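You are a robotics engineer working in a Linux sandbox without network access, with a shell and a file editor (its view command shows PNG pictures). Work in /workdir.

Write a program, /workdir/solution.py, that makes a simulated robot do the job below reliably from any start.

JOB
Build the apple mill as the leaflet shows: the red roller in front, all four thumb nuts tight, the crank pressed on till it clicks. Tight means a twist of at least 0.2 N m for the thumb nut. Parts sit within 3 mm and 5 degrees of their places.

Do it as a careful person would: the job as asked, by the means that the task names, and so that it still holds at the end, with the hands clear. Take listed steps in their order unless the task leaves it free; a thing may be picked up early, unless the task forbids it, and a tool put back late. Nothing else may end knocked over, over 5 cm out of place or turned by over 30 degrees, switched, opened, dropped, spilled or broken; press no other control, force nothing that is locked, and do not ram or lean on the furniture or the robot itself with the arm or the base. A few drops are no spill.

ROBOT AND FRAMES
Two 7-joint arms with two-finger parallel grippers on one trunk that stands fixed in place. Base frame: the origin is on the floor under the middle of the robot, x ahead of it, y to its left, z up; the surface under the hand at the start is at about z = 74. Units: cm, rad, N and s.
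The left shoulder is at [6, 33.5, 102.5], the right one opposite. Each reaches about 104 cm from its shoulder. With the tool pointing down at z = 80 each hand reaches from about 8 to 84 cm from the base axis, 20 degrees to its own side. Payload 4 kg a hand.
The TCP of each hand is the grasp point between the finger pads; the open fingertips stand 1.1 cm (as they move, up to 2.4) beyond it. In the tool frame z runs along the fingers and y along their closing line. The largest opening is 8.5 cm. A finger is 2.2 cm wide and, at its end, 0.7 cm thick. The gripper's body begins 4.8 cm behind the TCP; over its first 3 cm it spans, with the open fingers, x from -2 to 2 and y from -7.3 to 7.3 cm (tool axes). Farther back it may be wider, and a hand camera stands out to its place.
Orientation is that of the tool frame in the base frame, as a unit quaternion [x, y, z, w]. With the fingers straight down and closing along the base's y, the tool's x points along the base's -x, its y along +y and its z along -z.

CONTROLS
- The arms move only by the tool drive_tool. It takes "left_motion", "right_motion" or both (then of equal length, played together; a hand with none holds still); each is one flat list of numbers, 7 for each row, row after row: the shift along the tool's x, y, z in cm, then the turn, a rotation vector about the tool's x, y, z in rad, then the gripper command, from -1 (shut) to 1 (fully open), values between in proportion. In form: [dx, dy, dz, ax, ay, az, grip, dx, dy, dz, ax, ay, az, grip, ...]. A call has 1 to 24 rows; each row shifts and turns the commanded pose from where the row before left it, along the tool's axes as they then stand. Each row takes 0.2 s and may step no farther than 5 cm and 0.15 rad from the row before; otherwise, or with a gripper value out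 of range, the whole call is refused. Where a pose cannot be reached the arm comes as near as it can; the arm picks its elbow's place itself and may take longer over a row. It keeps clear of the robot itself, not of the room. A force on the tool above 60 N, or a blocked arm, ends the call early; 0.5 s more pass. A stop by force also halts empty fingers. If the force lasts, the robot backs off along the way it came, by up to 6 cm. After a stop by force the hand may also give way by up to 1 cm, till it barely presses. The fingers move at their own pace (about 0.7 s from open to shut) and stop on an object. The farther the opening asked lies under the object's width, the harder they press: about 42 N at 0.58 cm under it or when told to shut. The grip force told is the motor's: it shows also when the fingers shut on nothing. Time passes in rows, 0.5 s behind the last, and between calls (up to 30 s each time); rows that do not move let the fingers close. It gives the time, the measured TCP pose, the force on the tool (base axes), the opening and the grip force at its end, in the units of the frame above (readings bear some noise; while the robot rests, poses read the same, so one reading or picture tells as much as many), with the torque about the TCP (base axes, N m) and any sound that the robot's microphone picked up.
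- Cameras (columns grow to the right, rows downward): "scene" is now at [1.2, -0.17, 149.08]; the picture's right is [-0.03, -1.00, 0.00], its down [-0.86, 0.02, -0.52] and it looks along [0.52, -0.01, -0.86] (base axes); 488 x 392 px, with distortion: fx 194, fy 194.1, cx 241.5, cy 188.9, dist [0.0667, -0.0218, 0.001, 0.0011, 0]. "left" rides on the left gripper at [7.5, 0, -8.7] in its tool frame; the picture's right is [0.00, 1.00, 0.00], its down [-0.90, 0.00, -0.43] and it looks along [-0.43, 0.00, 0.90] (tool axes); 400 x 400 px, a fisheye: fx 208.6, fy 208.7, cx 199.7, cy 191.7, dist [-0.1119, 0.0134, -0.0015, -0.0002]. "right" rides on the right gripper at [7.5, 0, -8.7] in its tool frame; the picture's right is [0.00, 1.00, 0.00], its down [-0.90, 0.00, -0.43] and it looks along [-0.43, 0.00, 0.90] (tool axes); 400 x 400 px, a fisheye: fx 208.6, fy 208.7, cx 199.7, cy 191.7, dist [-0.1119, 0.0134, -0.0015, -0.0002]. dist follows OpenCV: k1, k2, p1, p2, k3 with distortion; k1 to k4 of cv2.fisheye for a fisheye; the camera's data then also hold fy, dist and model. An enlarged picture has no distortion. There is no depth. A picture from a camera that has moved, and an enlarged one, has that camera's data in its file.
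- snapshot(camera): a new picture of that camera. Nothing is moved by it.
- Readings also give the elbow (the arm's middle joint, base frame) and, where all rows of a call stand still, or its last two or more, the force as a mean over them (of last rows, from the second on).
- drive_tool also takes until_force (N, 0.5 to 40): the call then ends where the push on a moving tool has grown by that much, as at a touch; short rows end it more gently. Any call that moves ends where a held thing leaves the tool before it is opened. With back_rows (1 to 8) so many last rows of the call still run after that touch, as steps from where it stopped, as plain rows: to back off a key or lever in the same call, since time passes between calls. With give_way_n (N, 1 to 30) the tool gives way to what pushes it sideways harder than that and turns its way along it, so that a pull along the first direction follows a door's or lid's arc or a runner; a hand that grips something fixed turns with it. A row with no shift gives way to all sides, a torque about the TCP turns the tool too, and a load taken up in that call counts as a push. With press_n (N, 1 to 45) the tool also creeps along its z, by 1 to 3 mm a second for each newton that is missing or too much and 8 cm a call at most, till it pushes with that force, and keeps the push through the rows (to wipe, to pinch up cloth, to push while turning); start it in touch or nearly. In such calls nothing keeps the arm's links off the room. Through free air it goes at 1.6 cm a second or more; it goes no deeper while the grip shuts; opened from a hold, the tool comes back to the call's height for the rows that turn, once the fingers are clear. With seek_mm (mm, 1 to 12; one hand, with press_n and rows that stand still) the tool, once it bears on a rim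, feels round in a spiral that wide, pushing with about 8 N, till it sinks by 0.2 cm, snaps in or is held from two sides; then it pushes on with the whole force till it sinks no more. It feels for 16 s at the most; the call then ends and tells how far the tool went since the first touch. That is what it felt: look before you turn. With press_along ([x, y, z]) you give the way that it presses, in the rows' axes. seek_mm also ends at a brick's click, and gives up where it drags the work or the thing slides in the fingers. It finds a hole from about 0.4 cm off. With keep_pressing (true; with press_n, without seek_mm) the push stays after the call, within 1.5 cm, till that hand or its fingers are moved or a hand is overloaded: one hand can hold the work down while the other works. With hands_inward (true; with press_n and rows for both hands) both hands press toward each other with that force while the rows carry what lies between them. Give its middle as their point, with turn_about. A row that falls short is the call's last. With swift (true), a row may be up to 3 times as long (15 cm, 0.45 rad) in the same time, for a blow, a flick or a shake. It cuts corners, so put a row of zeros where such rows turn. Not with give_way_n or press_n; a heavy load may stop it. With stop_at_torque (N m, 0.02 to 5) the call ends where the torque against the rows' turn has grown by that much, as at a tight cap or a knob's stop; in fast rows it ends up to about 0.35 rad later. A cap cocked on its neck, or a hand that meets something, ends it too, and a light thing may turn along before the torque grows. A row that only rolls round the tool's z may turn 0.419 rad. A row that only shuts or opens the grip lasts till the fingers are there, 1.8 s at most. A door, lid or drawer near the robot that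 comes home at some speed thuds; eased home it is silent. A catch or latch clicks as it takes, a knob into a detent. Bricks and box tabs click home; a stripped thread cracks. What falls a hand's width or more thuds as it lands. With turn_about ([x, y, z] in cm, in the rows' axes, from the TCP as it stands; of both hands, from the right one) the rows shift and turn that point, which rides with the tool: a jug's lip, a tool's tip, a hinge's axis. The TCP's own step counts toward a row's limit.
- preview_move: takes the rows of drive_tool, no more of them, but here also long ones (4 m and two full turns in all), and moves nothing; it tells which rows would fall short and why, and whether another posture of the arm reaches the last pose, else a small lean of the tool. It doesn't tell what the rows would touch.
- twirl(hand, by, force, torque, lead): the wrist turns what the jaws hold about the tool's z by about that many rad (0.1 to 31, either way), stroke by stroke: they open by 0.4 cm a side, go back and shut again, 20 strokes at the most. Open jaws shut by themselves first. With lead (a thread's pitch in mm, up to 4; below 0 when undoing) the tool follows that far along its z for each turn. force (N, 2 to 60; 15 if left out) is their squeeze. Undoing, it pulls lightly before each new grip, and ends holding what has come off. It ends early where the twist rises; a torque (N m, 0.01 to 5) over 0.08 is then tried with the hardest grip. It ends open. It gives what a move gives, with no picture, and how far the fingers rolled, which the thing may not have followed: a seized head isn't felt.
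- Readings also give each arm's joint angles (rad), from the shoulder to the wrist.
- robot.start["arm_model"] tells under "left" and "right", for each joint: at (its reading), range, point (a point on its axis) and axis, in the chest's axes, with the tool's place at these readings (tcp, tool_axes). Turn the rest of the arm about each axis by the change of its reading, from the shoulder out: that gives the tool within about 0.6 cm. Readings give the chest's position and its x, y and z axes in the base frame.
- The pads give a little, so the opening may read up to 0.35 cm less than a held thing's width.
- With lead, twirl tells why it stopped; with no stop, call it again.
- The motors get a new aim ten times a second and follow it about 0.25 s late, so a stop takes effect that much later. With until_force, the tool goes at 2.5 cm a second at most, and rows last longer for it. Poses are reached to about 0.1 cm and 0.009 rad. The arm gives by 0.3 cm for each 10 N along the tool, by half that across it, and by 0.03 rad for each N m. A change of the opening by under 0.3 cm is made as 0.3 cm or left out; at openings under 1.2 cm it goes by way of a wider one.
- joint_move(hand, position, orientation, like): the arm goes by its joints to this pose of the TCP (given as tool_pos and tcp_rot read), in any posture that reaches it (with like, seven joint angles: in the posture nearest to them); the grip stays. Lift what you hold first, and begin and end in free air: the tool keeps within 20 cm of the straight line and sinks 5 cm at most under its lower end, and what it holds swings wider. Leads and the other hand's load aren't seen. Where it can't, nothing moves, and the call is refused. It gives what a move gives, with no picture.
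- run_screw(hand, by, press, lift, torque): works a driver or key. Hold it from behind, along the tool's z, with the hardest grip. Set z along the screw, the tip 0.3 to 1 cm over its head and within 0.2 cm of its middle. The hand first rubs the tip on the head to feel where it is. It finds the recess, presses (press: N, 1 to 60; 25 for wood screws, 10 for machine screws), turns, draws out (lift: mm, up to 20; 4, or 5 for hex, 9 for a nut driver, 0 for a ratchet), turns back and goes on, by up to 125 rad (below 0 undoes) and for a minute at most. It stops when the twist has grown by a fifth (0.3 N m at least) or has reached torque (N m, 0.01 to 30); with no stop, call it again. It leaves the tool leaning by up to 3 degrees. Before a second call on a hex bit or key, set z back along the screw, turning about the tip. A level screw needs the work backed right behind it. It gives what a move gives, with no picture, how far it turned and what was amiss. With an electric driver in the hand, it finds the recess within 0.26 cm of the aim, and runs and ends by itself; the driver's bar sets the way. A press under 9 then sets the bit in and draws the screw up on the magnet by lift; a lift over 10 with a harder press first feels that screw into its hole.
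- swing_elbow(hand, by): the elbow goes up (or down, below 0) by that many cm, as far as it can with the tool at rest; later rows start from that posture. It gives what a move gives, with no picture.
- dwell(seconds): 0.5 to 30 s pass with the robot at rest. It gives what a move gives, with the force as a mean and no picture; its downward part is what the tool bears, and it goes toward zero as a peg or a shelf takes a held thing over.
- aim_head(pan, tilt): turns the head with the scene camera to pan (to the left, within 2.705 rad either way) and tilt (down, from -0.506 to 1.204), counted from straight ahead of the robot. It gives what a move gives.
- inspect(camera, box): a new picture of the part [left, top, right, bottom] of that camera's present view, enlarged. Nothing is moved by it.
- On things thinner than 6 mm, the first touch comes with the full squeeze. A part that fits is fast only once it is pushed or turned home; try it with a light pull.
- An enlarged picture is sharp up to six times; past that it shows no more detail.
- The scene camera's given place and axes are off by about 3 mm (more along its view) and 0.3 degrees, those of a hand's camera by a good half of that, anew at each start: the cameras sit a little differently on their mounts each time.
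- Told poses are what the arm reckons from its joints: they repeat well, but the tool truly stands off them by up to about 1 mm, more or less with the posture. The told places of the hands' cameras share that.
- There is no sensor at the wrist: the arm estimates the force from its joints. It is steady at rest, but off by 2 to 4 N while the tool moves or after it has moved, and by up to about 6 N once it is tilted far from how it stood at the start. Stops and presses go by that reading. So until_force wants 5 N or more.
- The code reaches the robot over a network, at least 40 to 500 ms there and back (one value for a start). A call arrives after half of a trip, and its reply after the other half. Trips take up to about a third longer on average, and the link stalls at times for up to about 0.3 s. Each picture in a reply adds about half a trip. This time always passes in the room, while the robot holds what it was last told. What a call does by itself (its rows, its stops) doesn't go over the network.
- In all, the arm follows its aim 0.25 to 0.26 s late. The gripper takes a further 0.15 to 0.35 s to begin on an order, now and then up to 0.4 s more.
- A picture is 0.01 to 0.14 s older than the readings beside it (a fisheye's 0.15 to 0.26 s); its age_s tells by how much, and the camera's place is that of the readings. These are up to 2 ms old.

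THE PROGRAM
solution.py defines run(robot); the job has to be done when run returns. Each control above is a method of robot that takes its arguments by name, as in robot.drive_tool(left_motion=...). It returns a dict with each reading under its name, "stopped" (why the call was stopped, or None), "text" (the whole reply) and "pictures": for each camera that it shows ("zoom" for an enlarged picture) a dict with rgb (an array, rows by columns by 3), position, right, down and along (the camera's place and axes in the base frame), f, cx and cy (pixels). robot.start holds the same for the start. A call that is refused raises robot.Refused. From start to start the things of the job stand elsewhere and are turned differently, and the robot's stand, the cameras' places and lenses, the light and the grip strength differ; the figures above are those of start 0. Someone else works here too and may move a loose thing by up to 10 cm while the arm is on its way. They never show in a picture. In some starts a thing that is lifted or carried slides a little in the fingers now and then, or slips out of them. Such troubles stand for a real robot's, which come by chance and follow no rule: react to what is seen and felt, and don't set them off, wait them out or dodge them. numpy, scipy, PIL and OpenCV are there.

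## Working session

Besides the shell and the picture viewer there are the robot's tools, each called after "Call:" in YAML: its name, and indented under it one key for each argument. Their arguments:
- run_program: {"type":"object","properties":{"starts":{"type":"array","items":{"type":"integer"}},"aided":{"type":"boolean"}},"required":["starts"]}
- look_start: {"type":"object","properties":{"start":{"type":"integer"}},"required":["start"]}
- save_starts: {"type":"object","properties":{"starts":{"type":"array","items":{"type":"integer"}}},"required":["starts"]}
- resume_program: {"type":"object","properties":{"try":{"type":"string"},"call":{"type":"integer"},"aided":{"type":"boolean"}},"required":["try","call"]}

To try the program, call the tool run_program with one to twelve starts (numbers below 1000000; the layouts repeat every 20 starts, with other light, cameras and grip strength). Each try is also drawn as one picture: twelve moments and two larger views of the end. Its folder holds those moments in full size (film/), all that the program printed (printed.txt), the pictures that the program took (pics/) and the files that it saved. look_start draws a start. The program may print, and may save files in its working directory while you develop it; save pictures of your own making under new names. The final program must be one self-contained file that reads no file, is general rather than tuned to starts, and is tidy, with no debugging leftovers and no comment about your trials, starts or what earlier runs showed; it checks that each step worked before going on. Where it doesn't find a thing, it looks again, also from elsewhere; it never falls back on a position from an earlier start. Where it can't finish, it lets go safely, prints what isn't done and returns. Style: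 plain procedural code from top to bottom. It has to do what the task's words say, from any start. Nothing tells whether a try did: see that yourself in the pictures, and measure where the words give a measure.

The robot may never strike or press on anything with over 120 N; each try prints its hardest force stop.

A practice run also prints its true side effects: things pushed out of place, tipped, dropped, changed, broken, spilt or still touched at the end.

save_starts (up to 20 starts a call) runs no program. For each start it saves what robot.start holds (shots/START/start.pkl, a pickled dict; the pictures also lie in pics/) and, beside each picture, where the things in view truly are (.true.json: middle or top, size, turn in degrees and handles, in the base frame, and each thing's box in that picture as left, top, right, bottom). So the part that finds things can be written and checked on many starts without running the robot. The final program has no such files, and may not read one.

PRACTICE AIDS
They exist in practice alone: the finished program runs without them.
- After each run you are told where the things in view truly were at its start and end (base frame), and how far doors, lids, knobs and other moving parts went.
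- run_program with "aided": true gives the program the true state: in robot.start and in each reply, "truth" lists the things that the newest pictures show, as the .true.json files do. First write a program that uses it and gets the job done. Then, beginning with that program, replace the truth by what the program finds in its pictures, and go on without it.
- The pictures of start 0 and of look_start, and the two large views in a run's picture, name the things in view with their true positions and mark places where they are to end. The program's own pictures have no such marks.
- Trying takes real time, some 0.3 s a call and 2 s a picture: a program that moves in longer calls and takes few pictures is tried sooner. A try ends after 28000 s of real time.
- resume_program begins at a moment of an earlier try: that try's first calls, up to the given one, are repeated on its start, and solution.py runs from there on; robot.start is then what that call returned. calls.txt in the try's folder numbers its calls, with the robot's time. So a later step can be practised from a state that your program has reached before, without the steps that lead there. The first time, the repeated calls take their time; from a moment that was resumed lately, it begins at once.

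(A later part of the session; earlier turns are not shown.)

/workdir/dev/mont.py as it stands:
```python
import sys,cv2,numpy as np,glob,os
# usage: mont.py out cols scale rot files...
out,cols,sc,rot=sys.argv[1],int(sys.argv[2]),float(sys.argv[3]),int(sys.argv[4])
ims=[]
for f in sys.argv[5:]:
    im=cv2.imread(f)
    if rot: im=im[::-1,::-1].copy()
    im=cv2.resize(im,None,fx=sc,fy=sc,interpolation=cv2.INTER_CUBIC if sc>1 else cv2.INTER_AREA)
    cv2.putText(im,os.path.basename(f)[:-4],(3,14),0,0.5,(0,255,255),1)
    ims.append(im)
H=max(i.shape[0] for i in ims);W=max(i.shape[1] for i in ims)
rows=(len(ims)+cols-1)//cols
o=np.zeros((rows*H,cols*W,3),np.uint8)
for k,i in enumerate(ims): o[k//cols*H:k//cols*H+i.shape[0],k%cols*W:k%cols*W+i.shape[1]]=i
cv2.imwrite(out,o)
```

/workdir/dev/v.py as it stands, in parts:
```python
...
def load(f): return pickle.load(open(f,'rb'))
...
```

Call:
run_program:
  starts: [0,1,2,3,4,5,6,7,8,9]
  aided: true

```text
start 0: the program ran to its end; ended at 10 s after 10 calls; force stops 0; side effects: none; picture: runs/007_start0/film.png
truly, at the start (base frame, cm): pulp pan middle [42.9, 48.1, 76.5], turned 82.0 degrees; bearing block middle [29.3, 6.8, 75.3], turned 75.0 degrees; bearing block middle [57.8, 21.9, 75.3], turned 111.0 degrees; bearing block middle [33.9, 18.7, 75.3], turned 157.0 degrees; bearing block middle [46.3, -10.2, 75.3], turned -137.0 degrees; drive roller middle [44.1, 24.1, 77.1], turned 180.0 degrees; idle roller middle [51.9, 25.5, 77.1], turned 0.0 degrees; clamp bar middle [35.1, 0.6, 75.0], turned -177.0 degrees; clamp bar middle [62.5, -20.5, 75.0], turned 86.0 degrees; apple hopper middle [47.2, -44.7, 78.8], turned -152.0 degrees; thumb nut middle [34.2, -11.1, 74.8], turned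 -112.0 degrees; thumb nut middle [31.8, -17.9, 74.8], turned -103.0 degrees; thumb nut middle [51.3, -16.1, 74.8], turned -105.0 degrees; thumb nut middle [28.5, -8.7, 74.8], turned -78.0 degrees; mill crank middle [44.7, -27.7, 75.1], turned -161.0 degrees; mill leaflet middle [73.5, 26.4, 87.3], turned -82.0 degrees
truly, at the end (base frame, cm): pulp pan middle [42.9, 48.1, 76.5], turned 82.0 degrees; bearing block middle [29.3, 6.8, 75.3], turned 75.0 degrees; bearing block middle [57.8, 21.9, 75.3], turned 111.0 degrees; bearing block middle [33.9, 18.7, 75.3], turned 157.0 degrees; bearing block middle [46.3, -10.2, 75.3], turned -137.0 degrees; drive roller middle [44.1, 24.1, 77.1], turned 180.0 degrees; idle roller middle [51.9, 25.5, 77.1], turned 0.0 degrees; clamp bar middle [35.1, 0.6, 75.0], turned -177.0 degrees; clamp bar middle [62.5, -20.5, 75.0], turned 86.0 degrees; apple hopper middle [47.2, -44.7, 78.8], turned -152.0 degrees; thumb nut middle [34.2, -11.1, 74.8], turned -112.0 degrees; thumb nut middle [31.8, -17.9, 74.8], turned -103.0 degrees; thumb nut middle [51.3, -16.1, 74.8], turned -105.0 degrees; thumb nut middle [28.5, -8.7, 74.8], turned -78.0 degrees; mill crank middle [44.7, -27.7, 75.1], turned -161.0 degrees
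move left [ 25  62 112] -> [25.09, 61.99, 111.96] [1.5, 1.4, -1.4] []
move right [ 25 -62 112] -> [24.87, -62.05, 112.06] [2.3, -0.7, 0.5] []
[8.0, 35.6, 144.39] [8.3, -35.3, 144.4] [-0.735, 0.073, 0.284, 1.548, -0.021, 1.522, 2.594] [-0.613, 0.07, 0.424, 1.552, -0.03, 1.524, 2.609]

start 1: the program ran to its end; ended at 9 s after 10 calls; force stops 0; side effects: none; picture: runs/007_start1/film.png
truly, at the start (base frame, cm): pulp pan middle [41.1, 37.7, 76.5], turned -156.0 degrees; bearing block middle [47.2, 4.4, 75.3], turned 123.0 degrees; bearing block middle [26.1, -4.1, 75.3], turned -102.0 degrees; bearing block middle [32.6, -15.7, 75.3], turned 112.0 degrees; bearing block middle [27.6, 17.9, 75.3], turned 65.0 degrees; drive roller middle [39.1, 14.2, 77.1], turned -180.0 degrees; idle roller middle [46.9, 15.5, 77.1], turned 0.0 degrees; clamp bar middle [60.7, -13.5, 75.0], turned -158.0 degrees; clamp bar middle [45.6, -24.7, 75.0], turned -87.0 degrees; apple hopper middle [56.4, -41.2, 78.8], turned -2.0 degrees; thumb nut middle [40.7, -30.4, 74.8], turned -79.0 degrees; thumb nut middle [26.4, -27.3, 74.8], turned -60.0 degrees; thumb nut middle [31.1, -20.8, 74.8], turned -56.0 degrees; thumb nut middle [33.2, -30.8, 74.8], turned 119.0 degrees; mill crank middle [40.0, -43.8, 75.1], turned -53.0 degrees; mill leaflet middle [65.3, 17.9, 87.3], turned -91.0 degrees
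truly, at the end (base frame, cm): pulp pan middle [41.1, 37.7, 76.5], turned -156.0 degrees; bearing block middle [47.2, 4.4, 75.3], turned 123.0 degrees; bearing block middle [26.1, -4.1, 75.3], turned -102.0 degrees; bearing block middle [32.6, -15.7, 75.3], turned 112.0 degrees; bearing block middle [27.6, 17.9, 75.3], turned 65.0 degrees; drive roller middle [39.1, 14.2, 77.1], turned -180.0 degrees; idle roller middle [46.9, 15.5, 77.1], turned 0.0 degrees; clamp bar middle [60.7, -13.5, 75.0], turned -158.0 degrees; clamp bar middle [45.6, -24.7, 75.0], turned -87.0 degrees; apple hopper middle [56.4, -41.2, 78.8], turned -2.0 degrees; thumb nut middle [40.7, -30.4, 74.8], turned -79.0 degrees; thumb nut middle [26.4, -27.3, 74.8], turned -60.0 degrees; thumb nut middle [31.1, -20.8, 74.8], turned -56.0 degrees; thumb nut middle [33.2, -30.8, 74.8], turned 119.0 degrees; mill crank middle [40.0, -43.8, 75.1], turned -53.0 degrees
move left [ 25  62 112] -> [25.11, 61.92, 111.95] [1.1, -0.5, -0.7] []
move right [ 25 -62 112] -> [25.04, -61.99, 112.03] [0.7, -0.9, 0.1] []
[8.41, 35.4, 144.42] [-5.11, -57.1, 135.21] [-0.611, 0.073, 0.415, 1.553, -0.026, 1.524, 2.597] [1.103, -0.696, 1.196, 1.567, 0.663, 1.808, 1.749]

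start 2: the program ran to its end; ended at 8 s after 10 calls; force stops 0; side effects: none; picture: runs/007_start2/film.png
truly, at the start (base frame, cm): pulp pan middle [42.8, 39.3, 76.5], turned -75.0 degrees; bearing block middle [53.2, 9.9, 75.3], turned -57.0 degrees; bearing block middle [26.4, 1.6, 75.3], turned 125.0 degrees; bearing block middle [52.4, 28.0, 75.3], turned 122.0 degrees; bearing block middle [27.7, 7.7, 75.3], turned 140.0 degrees; drive roller middle [39.1, 14.1, 77.1], turned 180.0 degrees; idle roller middle [46.9, 15.5, 77.1], turned 0.0 degrees; clamp bar middle [53.5, -21.9, 75.0], turned -88.0 degrees; clamp bar middle [48.9, -38.5, 75.0], turned -25.0 degrees; apple hopper middle [67.9, -40.8, 78.8], turned 141.0 degrees; thumb nut middle [40.2, -26.4, 74.8], turned -119.0 degrees; thumb nut middle [28.6, -25.6, 74.8], turned -117.0 degrees; thumb nut middle [46.4, -28.2, 74.8], turned -85.0 degrees; thumb nut middle [34.9, -24.1, 74.8], turned -107.0 degrees; mill crank middle [32.5, -36.4, 75.1], turned -35.0 degrees; mill leaflet middle [69.6, 4.0, 87.3], turned -92.0 degrees
truly, at the end (base frame, cm): pulp pan middle [42.8, 39.3, 76.5], turned -75.0 degrees; bearing block middle [53.2, 9.9, 75.3], turned -57.0 degrees; bearing block middle [26.4, 1.6, 75.3], turned 125.0 degrees; bearing block middle [52.4, 28.0, 75.3], turned 122.0 degrees; bearing block middle [27.7, 7.7, 75.3], turned 140.0 degrees; drive roller middle [39.1, 14.1, 77.1], turned 180.0 degrees; idle roller middle [46.9, 15.5, 77.1], turned 0.0 degrees; clamp bar middle [53.5, -21.9, 75.0], turned -88.0 degrees; clamp bar middle [48.9, -38.5, 75.0], turned -25.0 degrees; apple hopper middle [67.9, -40.8, 78.8], turned 141.0 degrees; thumb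 nut middle [40.2, -26.4, 74.8], turned -119.0 degrees; thumb nut middle [28.6, -25.6, 74.8], turned -117.0 degrees; thumb nut middle [46.4, -28.2, 74.8], turned -85.0 degrees; thumb nut middle [34.9, -24.1, 74.8], turned -107.0 degrees; mill crank middle [32.5, -36.4, 75.1], turned -35.0 degrees
move left [ 25  62 112] -> [24.91, 62.03, 111.98] [0.1, 0.3, -0.6] []
move right [ 25 -62 112] -> [25.1, -62.0, 112.04] [0.0, 0.3, 0.2] []
[7.91, 35.71, 144.41] [7.61, -35.9, 144.42] [-0.773, 0.073, 0.243, 1.548, -0.016, 1.524, 2.585] [-0.909, 0.075, 0.089, 1.541, -0.005, 1.525, 2.573]

start 3: the program ran to its end; ended at 9 s after 10 calls; force stops 0; side effects: none; picture: runs/007_start3/film.png
truly, at the start (base frame, cm): pulp pan middle [43.1, 35.7, 76.5], turned 157.0 degrees; bearing block middle [28.5, 11.9, 75.3], turned 134.0 degrees; bearing block middle [28.3, 24.1, 75.3], turned -135.0 degrees; bearing block middle [33.5, 15.0, 75.3], turned -107.0 degrees; bearing block middle [32.1, 28.7, 75.3], turned -77.0 degrees; drive roller middle [39.1, 9.2, 77.1], turned -180.0 degrees; idle roller middle [46.9, 10.5, 77.1], turned 0.0 degrees; clamp bar middle [49.6, -28.5, 75.0], turned -87.0 degrees; clamp bar middle [54.8, -18.0, 75.0], turned -7.0 degrees; apple hopper middle [53.8, -44.1, 78.8], turned 51.0 degrees; thumb nut middle [26.1, -27.7, 74.8], turned -93.0 degrees; thumb nut middle [32.7, -40.4, 74.8], turned -119.0 degrees; thumb nut middle [28.0, -18.5, 74.8], turned -65.0 degrees; thumb nut middle [36.7, -29.8, 74.8], turned -68.0 degrees; mill crank middle [30.8, -54.0, 75.1], turned 72.0 degrees; mill leaflet middle [64.9, 12.6, 87.3], turned -90.0 degrees
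truly, at the end (base frame, cm): pulp pan middle [43.1, 35.7, 76.5], turned 157.0 degrees; bearing block middle [28.5, 11.9, 75.3], turned 134.0 degrees; bearing block middle [28.3, 24.1, 75.3], turned -135.0 degrees; bearing block middle [33.5, 15.0, 75.3], turned -107.0 degrees; bearing block middle [32.1, 28.7, 75.3], turned -77.0 degrees; drive roller middle [39.1, 9.2, 77.1], turned -180.0 degrees; idle roller middle [46.9, 10.5, 77.1], turned 0.0 degrees; clamp bar middle [49.6, -28.5, 75.0], turned -87.0 degrees; clamp bar middle [54.8, -18.0, 75.0], turned -7.0 degrees; apple hopper middle [53.8, -44.1, 78.8], turned 51.0 degrees; thumb nut middle [26.1, -27.7, 74.8], turned -93.0 degrees; thumb nut middle [32.7, -40.4, 74.8], turned -119.0 degrees; thumb nut middle [28.0, -18.5, 74.8], turned -65.0 degrees; thumb nut middle [36.7, -29.8, 74.8], turned -68.0 degrees; mill crank middle [30.8, -54.0, 75.1], turned 72.0 degrees; nutrient tin middle [39.0, 81.0, 74.9], turned -98.0 degrees
move left [ 25  62 112] -> [25.07, 61.87, 112.01] [-2.3, 1.3, -1.2] []
move right [ 25 -62 112] -> [24.85, -62.09, 111.92] [-0.5, 0.1, 0.8] []
[5.71, 37.22, 144.41] [6.01, -37.1, 144.41] [-1.487, 0.106, -0.557, 1.525, 0.052, 1.525, 2.501] [-1.433, 0.105, -0.485, 1.527, 0.045, 1.525, 2.513]

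start 4: the program crashed; ended at 9 s after 5 calls; force stops 0; side effects: none; picture: runs/007_start4/film.png
truly, at the start (base frame, cm): pulp pan middle [37.0, 48.2, 76.5], turned -134.0 degrees; bearing block middle [24.3, 14.6, 75.3], turned -83.0 degrees; bearing block middle [54.9, 14.6, 75.3], turned -20.0 degrees; bearing block middle [55.0, 20.9, 75.3], turned 173.0 degrees; bearing block middle [27.5, 2.9, 75.3], turned -174.0 degrees; drive roller middle [39.1, 19.2, 77.1], turned -180.0 degrees; idle roller middle [46.9, 20.5, 77.1], turned 0.0 degrees; clamp bar middle [46.0, -32.8, 75.0], turned -83.0 degrees; clamp bar middle [65.2, -16.0, 75.0], turned 106.0 degrees; apple hopper middle [49.0, -47.1, 78.8], turned 171.0 degrees; thumb nut middle [39.0, -26.0, 74.8], turned -111.0 degrees; thumb nut middle [22.9, -9.4, 74.8], turned -75.0 degrees; thumb nut middle [30.9, -12.9, 74.8], turned -89.0 degrees; thumb nut middle [26.6, -20.3, 74.8], turned -104.0 degrees; mill crank middle [29.2, -39.7, 75.1], turned 64.0 degrees; mill leaflet middle [68.1, 14.7, 87.3], turned -90.0 degrees
truly, at the end (base frame, cm): pulp pan middle [37.0, 48.2, 76.5], turned -134.0 degrees; bearing block middle [24.3, 14.6, 75.3], turned -83.0 degrees; bearing block middle [54.9, 14.6, 75.3], turned -20.0 degrees; bearing block middle [55.0, 20.9, 75.3], turned 173.0 degrees; bearing block middle [27.5, 2.9, 75.3], turned -174.0 degrees; drive roller middle [39.1, 19.2, 77.1], turned -180.0 degrees; idle roller middle [46.9, 20.5, 77.1], turned 0.0 degrees; clamp bar middle [46.0, -32.8, 75.0], turned -83.0 degrees; clamp bar middle [65.2, -16.0, 75.0], turned 106.0 degrees; apple hopper middle [49.0, -47.1, 78.8], turned 171.0 degrees; thumb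 nut middle [39.0, -26.0, 74.8], turned -111.0 degrees; thumb nut middle [22.9, -9.4, 74.8], turned -75.0 degrees; thumb nut middle [30.9, -12.9, 74.8], turned -89.0 degrees; thumb nut middle [26.6, -20.3, 74.8], turned -104.0 degrees; mill crank middle [29.2, -39.7, 75.1], turned 64.0 degrees
move left [ 25  62 112] -> [24.86, 62.01, 112.01] [-2.5, -2.3, -0.1] []
move right [ 25 -62 112] -> [24.91, -62.05, 112.02] [-0.6, 0.5, 0.4] []
[-4.84, 53.8, 137.39] [8.6, -35.32, 144.4] [1.052, -0.606, 1.281, 1.566, 0.588, 1.742, 1.855] [-0.55, 0.073, 0.494, 1.55, -0.035, 1.529, 2.613]
Traceback (most recent call last):
  File "solution.py", line 73, in run
    out.append(robot.inspect(camera='scene',box=[int(lo[0]),int(lo[1]),int(hi[0])+1,int(hi[1])+1])['pictures']['zoom'])
               ~~~~~~~~~~~~~^^^^^^^^^^^^^^^^^^^^^^^^^^^^^^^^^^^^^^^^^^^^^^^^^^^^^^^^^^^^^^^^^^^^^^
Refused: 508 is not a number from 0 to 488

start 5: the program ran to its end; ended at 10 s after 10 calls; force stops 0; side effects: none; picture: runs/007_start5/film.png
truly, at the start (base frame, cm): pulp pan middle [49.3, 36.9, 76.5], turned -158.0 degrees; bearing block middle [30.7, 29.9, 75.3], turned 22.0 degrees; bearing block middle [33.0, 9.9, 75.3], turned -86.0 degrees; bearing block middle [60.4, -2.0, 75.3], turned -149.0 degrees; bearing block middle [59.7, -20.0, 75.3], turned 67.0 degrees; drive roller middle [44.1, 9.2, 77.1], turned -180.0 degrees; idle roller middle [51.9, 10.5, 77.1], turned 0.0 degrees; clamp bar middle [32.9, -4.9, 75.0], turned -15.0 degrees; clamp bar middle [61.7, -31.0, 75.0], turned 78.0 degrees; apple hopper middle [60.7, -49.5, 78.8], turned -5.0 degrees; thumb nut middle [30.8, -25.3, 74.8], turned 53.0 degrees; thumb nut middle [37.1, -38.7, 74.8],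 turned -93.0 degrees; thumb nut middle [47.8, -32.2, 74.8], turned -72.0 degrees; thumb nut middle [45.1, -39.1, 74.8], turned -83.0 degrees; mill crank middle [37.2, -57.0, 75.1], turned -161.0 degrees; mill leaflet middle [75.5, 10.4, 87.3], turned -87.0 degrees
truly, at the end (base frame, cm): pulp pan middle [49.3, 36.9, 76.5], turned -158.0 degrees; bearing block middle [30.7, 29.9, 75.3], turned 22.0 degrees; bearing block middle [33.0, 9.9, 75.3], turned -86.0 degrees; bearing block middle [60.4, -2.0, 75.3], turned -149.0 degrees; bearing block middle [59.7, -20.0, 75.3], turned 67.0 degrees; drive roller middle [44.1, 9.2, 77.1], turned -180.0 degrees; idle roller middle [51.9, 10.5, 77.1], turned 0.0 degrees; clamp bar middle [32.9, -4.9, 75.0], turned -15.0 degrees; clamp bar middle [61.7, -31.0, 75.0], turned 78.0 degrees; apple hopper middle [60.7, -49.5, 78.8], turned -5.0 degrees; thumb nut middle [30.8, -25.3, 74.8], turned 53.0 degrees; thumb nut middle [37.1, -38.7, 74.8], turned -93.0 degrees; thumb nut middle [47.8, -32.2, 74.8], turned -72.0 degrees; thumb nut middle [45.1, -39.1, 74.8], turned -83.0 degrees; mill crank middle [37.2, -57.0, 75.1], turned -161.0 degrees
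move left [ 25  62 112] -> [25.11, 61.93, 111.97] [-0.3, -1.6, -0.5] []
move right [ 25 -62 112] -> [25.07, -61.92, 112.06] [-2.5, 1.0, -0.3] []
[7.79, 35.7, 144.38] [-2.8, -47.4, 141.1] [-0.822, 0.073, 0.183, 1.546, -0.009, 1.522, 2.576] [-2.049, 0.426, -1.569, 1.511, 0.424, 1.623, 2.072]

start 6: the program ran to its end; ended at 10 s after 10 calls; force stops 0; side effects: none; picture: runs/007_start6/film.png
truly, at the start (base frame, cm): pulp pan middle [50.4, 48.9, 76.5], turned 158.0 degrees; bearing block middle [65.7, 32.5, 75.3], turned -164.0 degrees; bearing block middle [62.3, 38.8, 75.3], turned -8.0 degrees; bearing block middle [35.0, 8.1, 75.3], turned 175.0 degrees; bearing block middle [38.3, 22.2, 75.3], turned -160.0 degrees; drive roller middle [49.1, 24.2, 77.1], turned -180.0 degrees; idle roller middle [56.9, 25.5, 77.1], turned 0.0 degrees; clamp bar middle [67.6, 20.9, 75.0], turned -178.0 degrees; clamp bar middle [71.4, -14.4, 75.0], turned 137.0 degrees; apple hopper middle [77.6, -34.4, 78.8], turned -111.0 degrees; thumb nut middle [34.8, -5.1, 74.8], turned -59.0 degrees; thumb nut middle [37.2, -19.1, 74.8], turned 133.0 degrees; thumb nut middle [50.8, -14.3, 74.8], turned -99.0 degrees; thumb nut middle [43.1, -10.2, 74.8], turned 2.0 degrees; mill crank middle [42.3, -34.8, 77.0], turned -111.0 degrees; mill leaflet middle [80.9, 15.0, 87.3], turned -90.0 degrees
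truly, at the end (base frame, cm): pulp pan middle [50.4, 48.9, 76.5], turned 158.0 degrees; bearing block middle [65.7, 32.5, 75.3], turned -164.0 degrees; bearing block middle [62.3, 38.8, 75.3], turned -8.0 degrees; bearing block middle [35.0, 8.1, 75.3], turned 175.0 degrees; bearing block middle [38.3, 22.2, 75.3], turned -160.0 degrees; drive roller middle [49.1, 24.2, 77.1], turned -180.0 degrees; idle roller middle [56.9, 25.5, 77.1], turned 0.0 degrees; clamp bar middle [67.6, 20.9, 75.0], turned -178.0 degrees; clamp bar middle [71.4, -14.4, 75.0], turned 137.0 degrees; apple hopper middle [77.6, -34.4, 78.8], turned -111.0 degrees; thumb nut middle [34.8, -5.1, 74.8], turned -59.0 degrees; thumb nut middle [37.2, -19.1, 74.8], turned 133.0 degrees; thumb nut middle [50.8, -14.3, 74.8], turned -99.0 degrees; thumb nut middle [43.1, -10.2, 74.8], turned 2.0 degrees; mill crank middle [42.3, -34.8, 77.0], turned -111.0 degrees
move left [ 25  62 112] -> [25.02, 61.88, 112.05] [0.1, -2.4, 0.0] []
move right [ 25 -62 112] -> [24.9, -62.07, 111.82] [-0.3, 0.1, 0.6] []
[28.9, 31.2, 137.82] [7.98, -35.7, 144.41] [0.14, 0.562, 1.902, 1.567, -0.534, 1.747, -2.998] [-0.764, 0.073, 0.257, 1.552, -0.019, 1.518, 2.592]

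start 7: the program ran to its end; ended at 9 s after 10 calls; force stops 0; side effects: none; picture: runs/007_start7/film.png
truly, at the start (base frame, cm): pulp pan middle [53.6, 37.0, 76.5], turned 146.0 degrees; bearing block middle [58.9, 14.1, 75.3], turned -162.0 degrees; bearing block middle [28.6, 7.8, 75.3], turned 127.0 degrees; bearing block middle [35.9, -1.4, 75.3], turned -107.0 degrees; bearing block middle [36.4, -11.8, 75.3], turned -155.0 degrees; drive roller middle [44.1, 14.2, 77.1], turned -180.0 degrees; idle roller middle [51.9, 15.5, 77.1], turned 0.0 degrees; clamp bar middle [59.8, -15.3, 75.0], turned -15.0 degrees; clamp bar middle [62.0, -28.0, 75.0], turned -104.0 degrees; apple hopper middle [56.2, -45.4, 78.8], turned -115.0 degrees; thumb nut middle [28.7, -20.9, 74.8], turned -106.0 degrees; thumb nut middle [39.7, -35.3, 74.8], turned -60.0 degrees; thumb nut middle [44.1, -22.5, 74.8], turned 34.0 degrees; thumb nut middle [33.1, -29.8, 74.8], turned -75.0 degrees; mill crank middle [27.7, -34.6, 77.0], turned -92.0 degrees; mill leaflet middle [75.1, 17.8, 87.3], turned -94.0 degrees
truly, at the end (base frame, cm): pulp pan middle [53.6, 37.0, 76.5], turned 146.0 degrees; bearing block middle [58.9, 14.1, 75.3], turned -162.0 degrees; bearing block middle [28.6, 7.8, 75.3], turned 127.0 degrees; bearing block middle [35.9, -1.4, 75.3], turned -107.0 degrees; bearing block middle [36.4, -11.8, 75.3], turned -155.0 degrees; drive roller middle [44.1, 14.2, 77.1], turned -180.0 degrees; idle roller middle [51.9, 15.5, 77.1], turned 0.0 degrees; clamp bar middle [59.8, -15.3, 75.0], turned -15.0 degrees; clamp bar middle [62.0, -28.0, 75.0], turned -104.0 degrees; apple hopper middle [56.2, -45.4, 78.8], turned -115.0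 degrees; thumb nut middle [28.7, -20.9, 74.8], turned -106.0 degrees; thumb nut middle [39.7, -35.3, 74.8], turned -60.0 degrees; thumb nut middle [44.1, -22.5, 74.8], turned 34.0 degrees; thumb nut middle [33.1, -29.8, 74.8], turned -75.0 degrees; mill crank middle [27.7, -34.6, 77.0], turned -92.0 degrees
move left [ 25  62 112] -> [25.07, 62.03, 112.03] [-0.9, -0.7, 0.4] []
move right [ 25 -62 112] -> [24.96, -62.08, 111.99] [-1.3, 2.0, -1.2] []
[7.32, 36.2, 144.41] [-4.01, -50.1, 139.7] [-1.031, 0.08, -0.04, 1.534, -0.002, 1.529, 2.562] [-2.037, 0.503, -1.656, 1.51, 0.496, 1.665, 1.991]

start 8: the program crashed; ended at 9 s after 5 calls; force stops 0; side effects: none; picture: runs/007_start8/film.png
truly, at the start (base frame, cm): pulp pan middle [54.2, 40.8, 76.5], turned 104.0 degrees; bearing block middle [34.8, -1.9, 75.3], turned 55.0 degrees; bearing block middle [41.3, 7.9, 75.3], turned -50.0 degrees; bearing block middle [43.0, 2.2, 75.3], turned -122.0 degrees; bearing block middle [33.9, 29.1, 75.3], turned -132.0 degrees; drive roller middle [49.1, 14.2, 77.1], turned -180.0 degrees; idle roller middle [56.9, 15.5, 77.1], turned 0.0 degrees; clamp bar middle [39.9, -11.8, 75.0], turned -144.0 degrees; clamp bar middle [68.3, -20.7, 75.0], turned -87.0 degrees; apple hopper middle [59.2, -36.2, 78.8], turned 108.0 degrees; thumb nut middle [34.6, -21.6, 74.8], turned -89.0 degrees; thumb nut middle [38.1, -26.9, 74.8], turned 28.0 degrees; thumb nut middle [49.3, -23.3, 74.8], turned -104.0 degrees; thumb nut middle [43.8, -28.0, 74.8], turned -85.0 degrees; mill crank middle [41.6, -36.5, 75.1], turned -157.0 degrees
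truly, at the end (base frame, cm): pulp pan middle [54.2, 40.8, 76.5], turned 104.0 degrees; bearing block middle [34.8, -1.9, 75.3], turned 55.0 degrees; bearing block middle [41.3, 7.9, 75.3], turned -50.0 degrees; bearing block middle [43.0, 2.2, 75.3], turned -122.0 degrees; bearing block middle [33.9, 29.1, 75.3], turned -132.0 degrees; drive roller middle [49.1, 14.2, 77.1], turned -180.0 degrees; idle roller middle [56.9, 15.5, 77.1], turned 0.0 degrees; clamp bar middle [39.9, -11.8, 75.0], turned -144.0 degrees; clamp bar middle [68.3, -20.7, 75.0], turned -87.0 degrees; apple hopper middle [59.2, -36.2, 78.8], turned 108.0 degrees; thumb nut middle [34.6, -21.6, 74.8], turned -89.0 degrees; thumb nut middle [38.1, -26.9, 74.8], turned 28.0 degrees; thumb nut middle [49.3, -23.3, 74.8], turned -104.0 degrees; thumb nut middle [43.8, -28.0, 74.8], turned -85.0 degrees; mill crank middle [41.6, -36.5, 75.1], turned -157.0 degrees
move left [ 25  62 112] -> [25.11, 61.89, 111.93] [-0.8, 0.1, -0.6] []
move right [ 25 -62 112] -> [25.05, -61.94, 112.02] [-1.0, 0.4, 0.9] []
[7.19, 36.17, 144.4] [4.4, -38.1, 144.2] [-1.044, 0.08, -0.054, 1.539, 0.002, 1.524, 2.559] [-1.73, 0.138, -0.852, 1.522, 0.105, 1.525, 2.447]
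Traceback (most recent call last):
  File "solution.py", line 73, in run
    out.append(robot.inspect(camera='scene',box=[int(lo[0]),int(lo[1]),int(hi[0])+1,int(hi[1])+1])['pictures']['zoom'])
               ~~~~~~~~~~~~~^^^^^^^^^^^^^^^^^^^^^^^^^^^^^^^^^^^^^^^^^^^^^^^^^^^^^^^^^^^^^^^^^^^^^^
Refused: 502 is not a number from 0 to 488

start 9: the program ran to its end; ended at 10 s after 10 calls; force stops 0; side effects: none; picture: runs/007_start9/film.png
truly, at the start (base frame, cm): pulp pan middle [46.9, 41.4, 76.5], turned 54.0 degrees; bearing block middle [36.6, -4.4, 75.3], turned -40.0 degrees; bearing block middle [62.3, 36.0, 75.3], turned 2.0 degrees; bearing block middle [36.3, 20.2, 75.3], turned 27.0 degrees; bearing block middle [37.6, -11.9, 75.3], turned -3.0 degrees; drive roller middle [49.1, 19.2, 77.1], turned -180.0 degrees; idle roller middle [56.9, 20.5, 77.1], turned 0.0 degrees; clamp bar middle [58.0, -15.5, 75.0], turned -74.0 degrees; clamp bar middle [61.4, -24.5, 75.0], turned -66.0 degrees; apple hopper middle [63.2, -43.5, 78.8], turned 115.0 degrees; thumb nut middle [33.5, -10.6, 74.8], turned -108.0 degrees; thumb nut middle [35.4, -25.4, 74.8], turned -89.0 degrees; thumb nut middle [40.7, -17.3, 74.8], turned -42.0 degrees; thumb nut middle [47.2, -24.6, 74.8], turned -57.0 degrees; mill crank middle [44.0, -43.7, 75.1], turned -97.0 degrees; mill leaflet middle [79.8, 21.9, 87.3], turned -87.0 degrees
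truly, at the end (base frame, cm): pulp pan middle [46.9, 41.4, 76.5], turned 54.0 degrees; bearing block middle [36.6, -4.4, 75.3], turned -40.0 degrees; bearing block middle [62.3, 36.0, 75.3], turned 2.0 degrees; bearing block middle [36.3, 20.2, 75.3], turned 27.0 degrees; bearing block middle [37.6, -11.9, 75.3], turned -3.0 degrees; drive roller middle [49.1, 19.2, 77.1], turned -180.0 degrees; idle roller middle [56.9, 20.5, 77.1], turned 0.0 degrees; clamp bar middle [58.0, -15.5, 75.0], turned -74.0 degrees; clamp bar middle [61.4, -24.5, 75.0], turned -66.0 degrees; apple hopper middle [63.2, -43.5, 78.8], turned 115.0 degrees; thumb nut middle [33.5, -10.6, 74.8], turned -108.0 degrees; thumb nut middle [35.4, -25.4, 74.8], turned -89.0 degrees; thumb nut middle [40.7, -17.3, 74.8], turned -42.0 degrees; thumb nut middle [47.2, -24.6, 74.8], turned -57.0 degrees; mill crank middle [44.0, -43.7, 75.1], turned -97.0 degrees
move left [ 25  62 112] -> [25.07, 62.03, 112.02] [-0.6, 1.0, 2.6] []
move right [ 25 -62 112] -> [24.82, -62.04, 112.02] [-0.7, 0.0, -0.2] []
[7.31, 36.29, 144.39] [9.5, -34.6, 144.4] [-1.03, 0.084, -0.044, 1.532, 0.005, 1.531, 2.557] [-0.222, 0.079, 0.857, 1.564, -0.056, 1.525, 2.651]
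```

```bash
cd /workdir
python3 - <<'EOF'
import sys; sys.path.insert(0,'/workdir/dev')
from v import *
for s in range(20):
    for t in json.load(open(f'shots/{s}/pics/000_scene.true.json'))['things']:
        if t['name']=='mill crank': print(s,t['centre'][2],t['tilt'],t['foot_top_z'],end=' | ')
        elif t['tilt']!=0 and 'roller' not in t['name']: print('TILT',s,t)
    p=load(f'shots/{s}/start.pkl')['pictures']; print(p['scene']['f'],p['scene']['position'],p['left']['f'],p['left']['cx'],p['left']['cy'],p['right']['f'])
ims=[]
for s in (6,1):
    P=load(f'runs/007_start{s}/survey.pkl'); print([round(p['f']) for p in P])
    ims+=[np.hstack([P[i]['rgb'] for i in (6,5,4)]),np.hstack([P[i]['rgb'] for i in (3,2,1)])]
cv2.imwrite('pics/a.png',np.vstack(ims)[...,::-1])
EOF
```

```text
0 75.1 90 [73.6, 76.7] | 194.0 [  1.2   -0.17 149.08] 208.6 199.7 191.7 208.6
1 75.1 90 [73.6, 76.7] | 190.7 [  0.94   0.29 148.82] 208.6 199.7 191.7 208.6
2 75.1 90 [73.6, 76.7] | 196.6 [  1.33   0.19 149.22] 208.6 199.7 191.7 208.6
3 75.1 90 [73.6, 76.7] | 216.5 [  1.17  -0.7  149.09] 208.6 199.7 191.7 208.6
4 75.1 90 [73.6, 76.7] | 243.3 [  1.13   0.43 149.01] 208.6 199.7 191.7 208.6
5 75.1 90 [73.6, 76.7] | 203.9 [  1.76  -0.92 149.81] 208.6 199.7 191.7 208.6
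6 77.0 0 [74.0, 80.0] | 217.4 [  1.57   0.95 149.57] 208.6 199.7 191.7 208.6
7 77.0 0 [74.0, 80.0] | 192.3 [  2.2   -0.55 150.36] 208.6 199.7 191.7 208.6
8 75.1 90 [73.6, 76.7] | 237.2 [  0.97   0.03 148.83] 208.6 199.7 191.7 208.6
9 75.1 90 [73.6, 76.7] | 195.5 [  1.51   0.13 149.42] 208.6 199.7 191.7 208.6
10 75.1 90 [73.6, 76.7] | 229.1 [  0.63   1.25 148.64] 208.6 199.7 191.7 208.6
11 75.1 90 [73.6, 76.7] | 197.3 [  0.78   0.54 148.68] 208.6 199.7 191.7 208.6
12 77.0 0 [74.0, 80.0] | 231.4 [  0.69  -0.18 148.57] 208.6 199.7 191.7 208.6
13 77.0 0 [74.0, 80.0] | 204.6 [  1.05  -0.36 148.94] 208.6 199.7 191.7 208.6
14 75.1 90 [73.6, 76.7] | 200.5 [  0.63  -1.07 148.61] 208.6 199.7 191.7 208.6
15 75.1 90 [73.6, 76.7] | 232.2 [  0.93  -0.69 148.84] 208.6 199.7 191.7 208.6
16 77.0 0 [74.0, 80.0] | 209.5 [  1.85  -1.31 149.99] 208.6 199.7 191.7 208.6
17 75.1 90 [73.6, 76.7] | 206.5 [  1.03   0.63 148.93] 208.6 199.7 191.7 208.6
18 77.0 0 [74.0, 80.0] | 194.5 [  0.97   1.41 148.99] 208.6 199.7 191.7 208.6
19 77.0 0 [74.0, 80.0] | 188.7 [  1.     1.31 149.  ] 208.6 199.7 191.7 208.6
[217, 608, 673, 607, 776, 853, 772]
[191, 605, 675, 608, 773, 859, 775]
```

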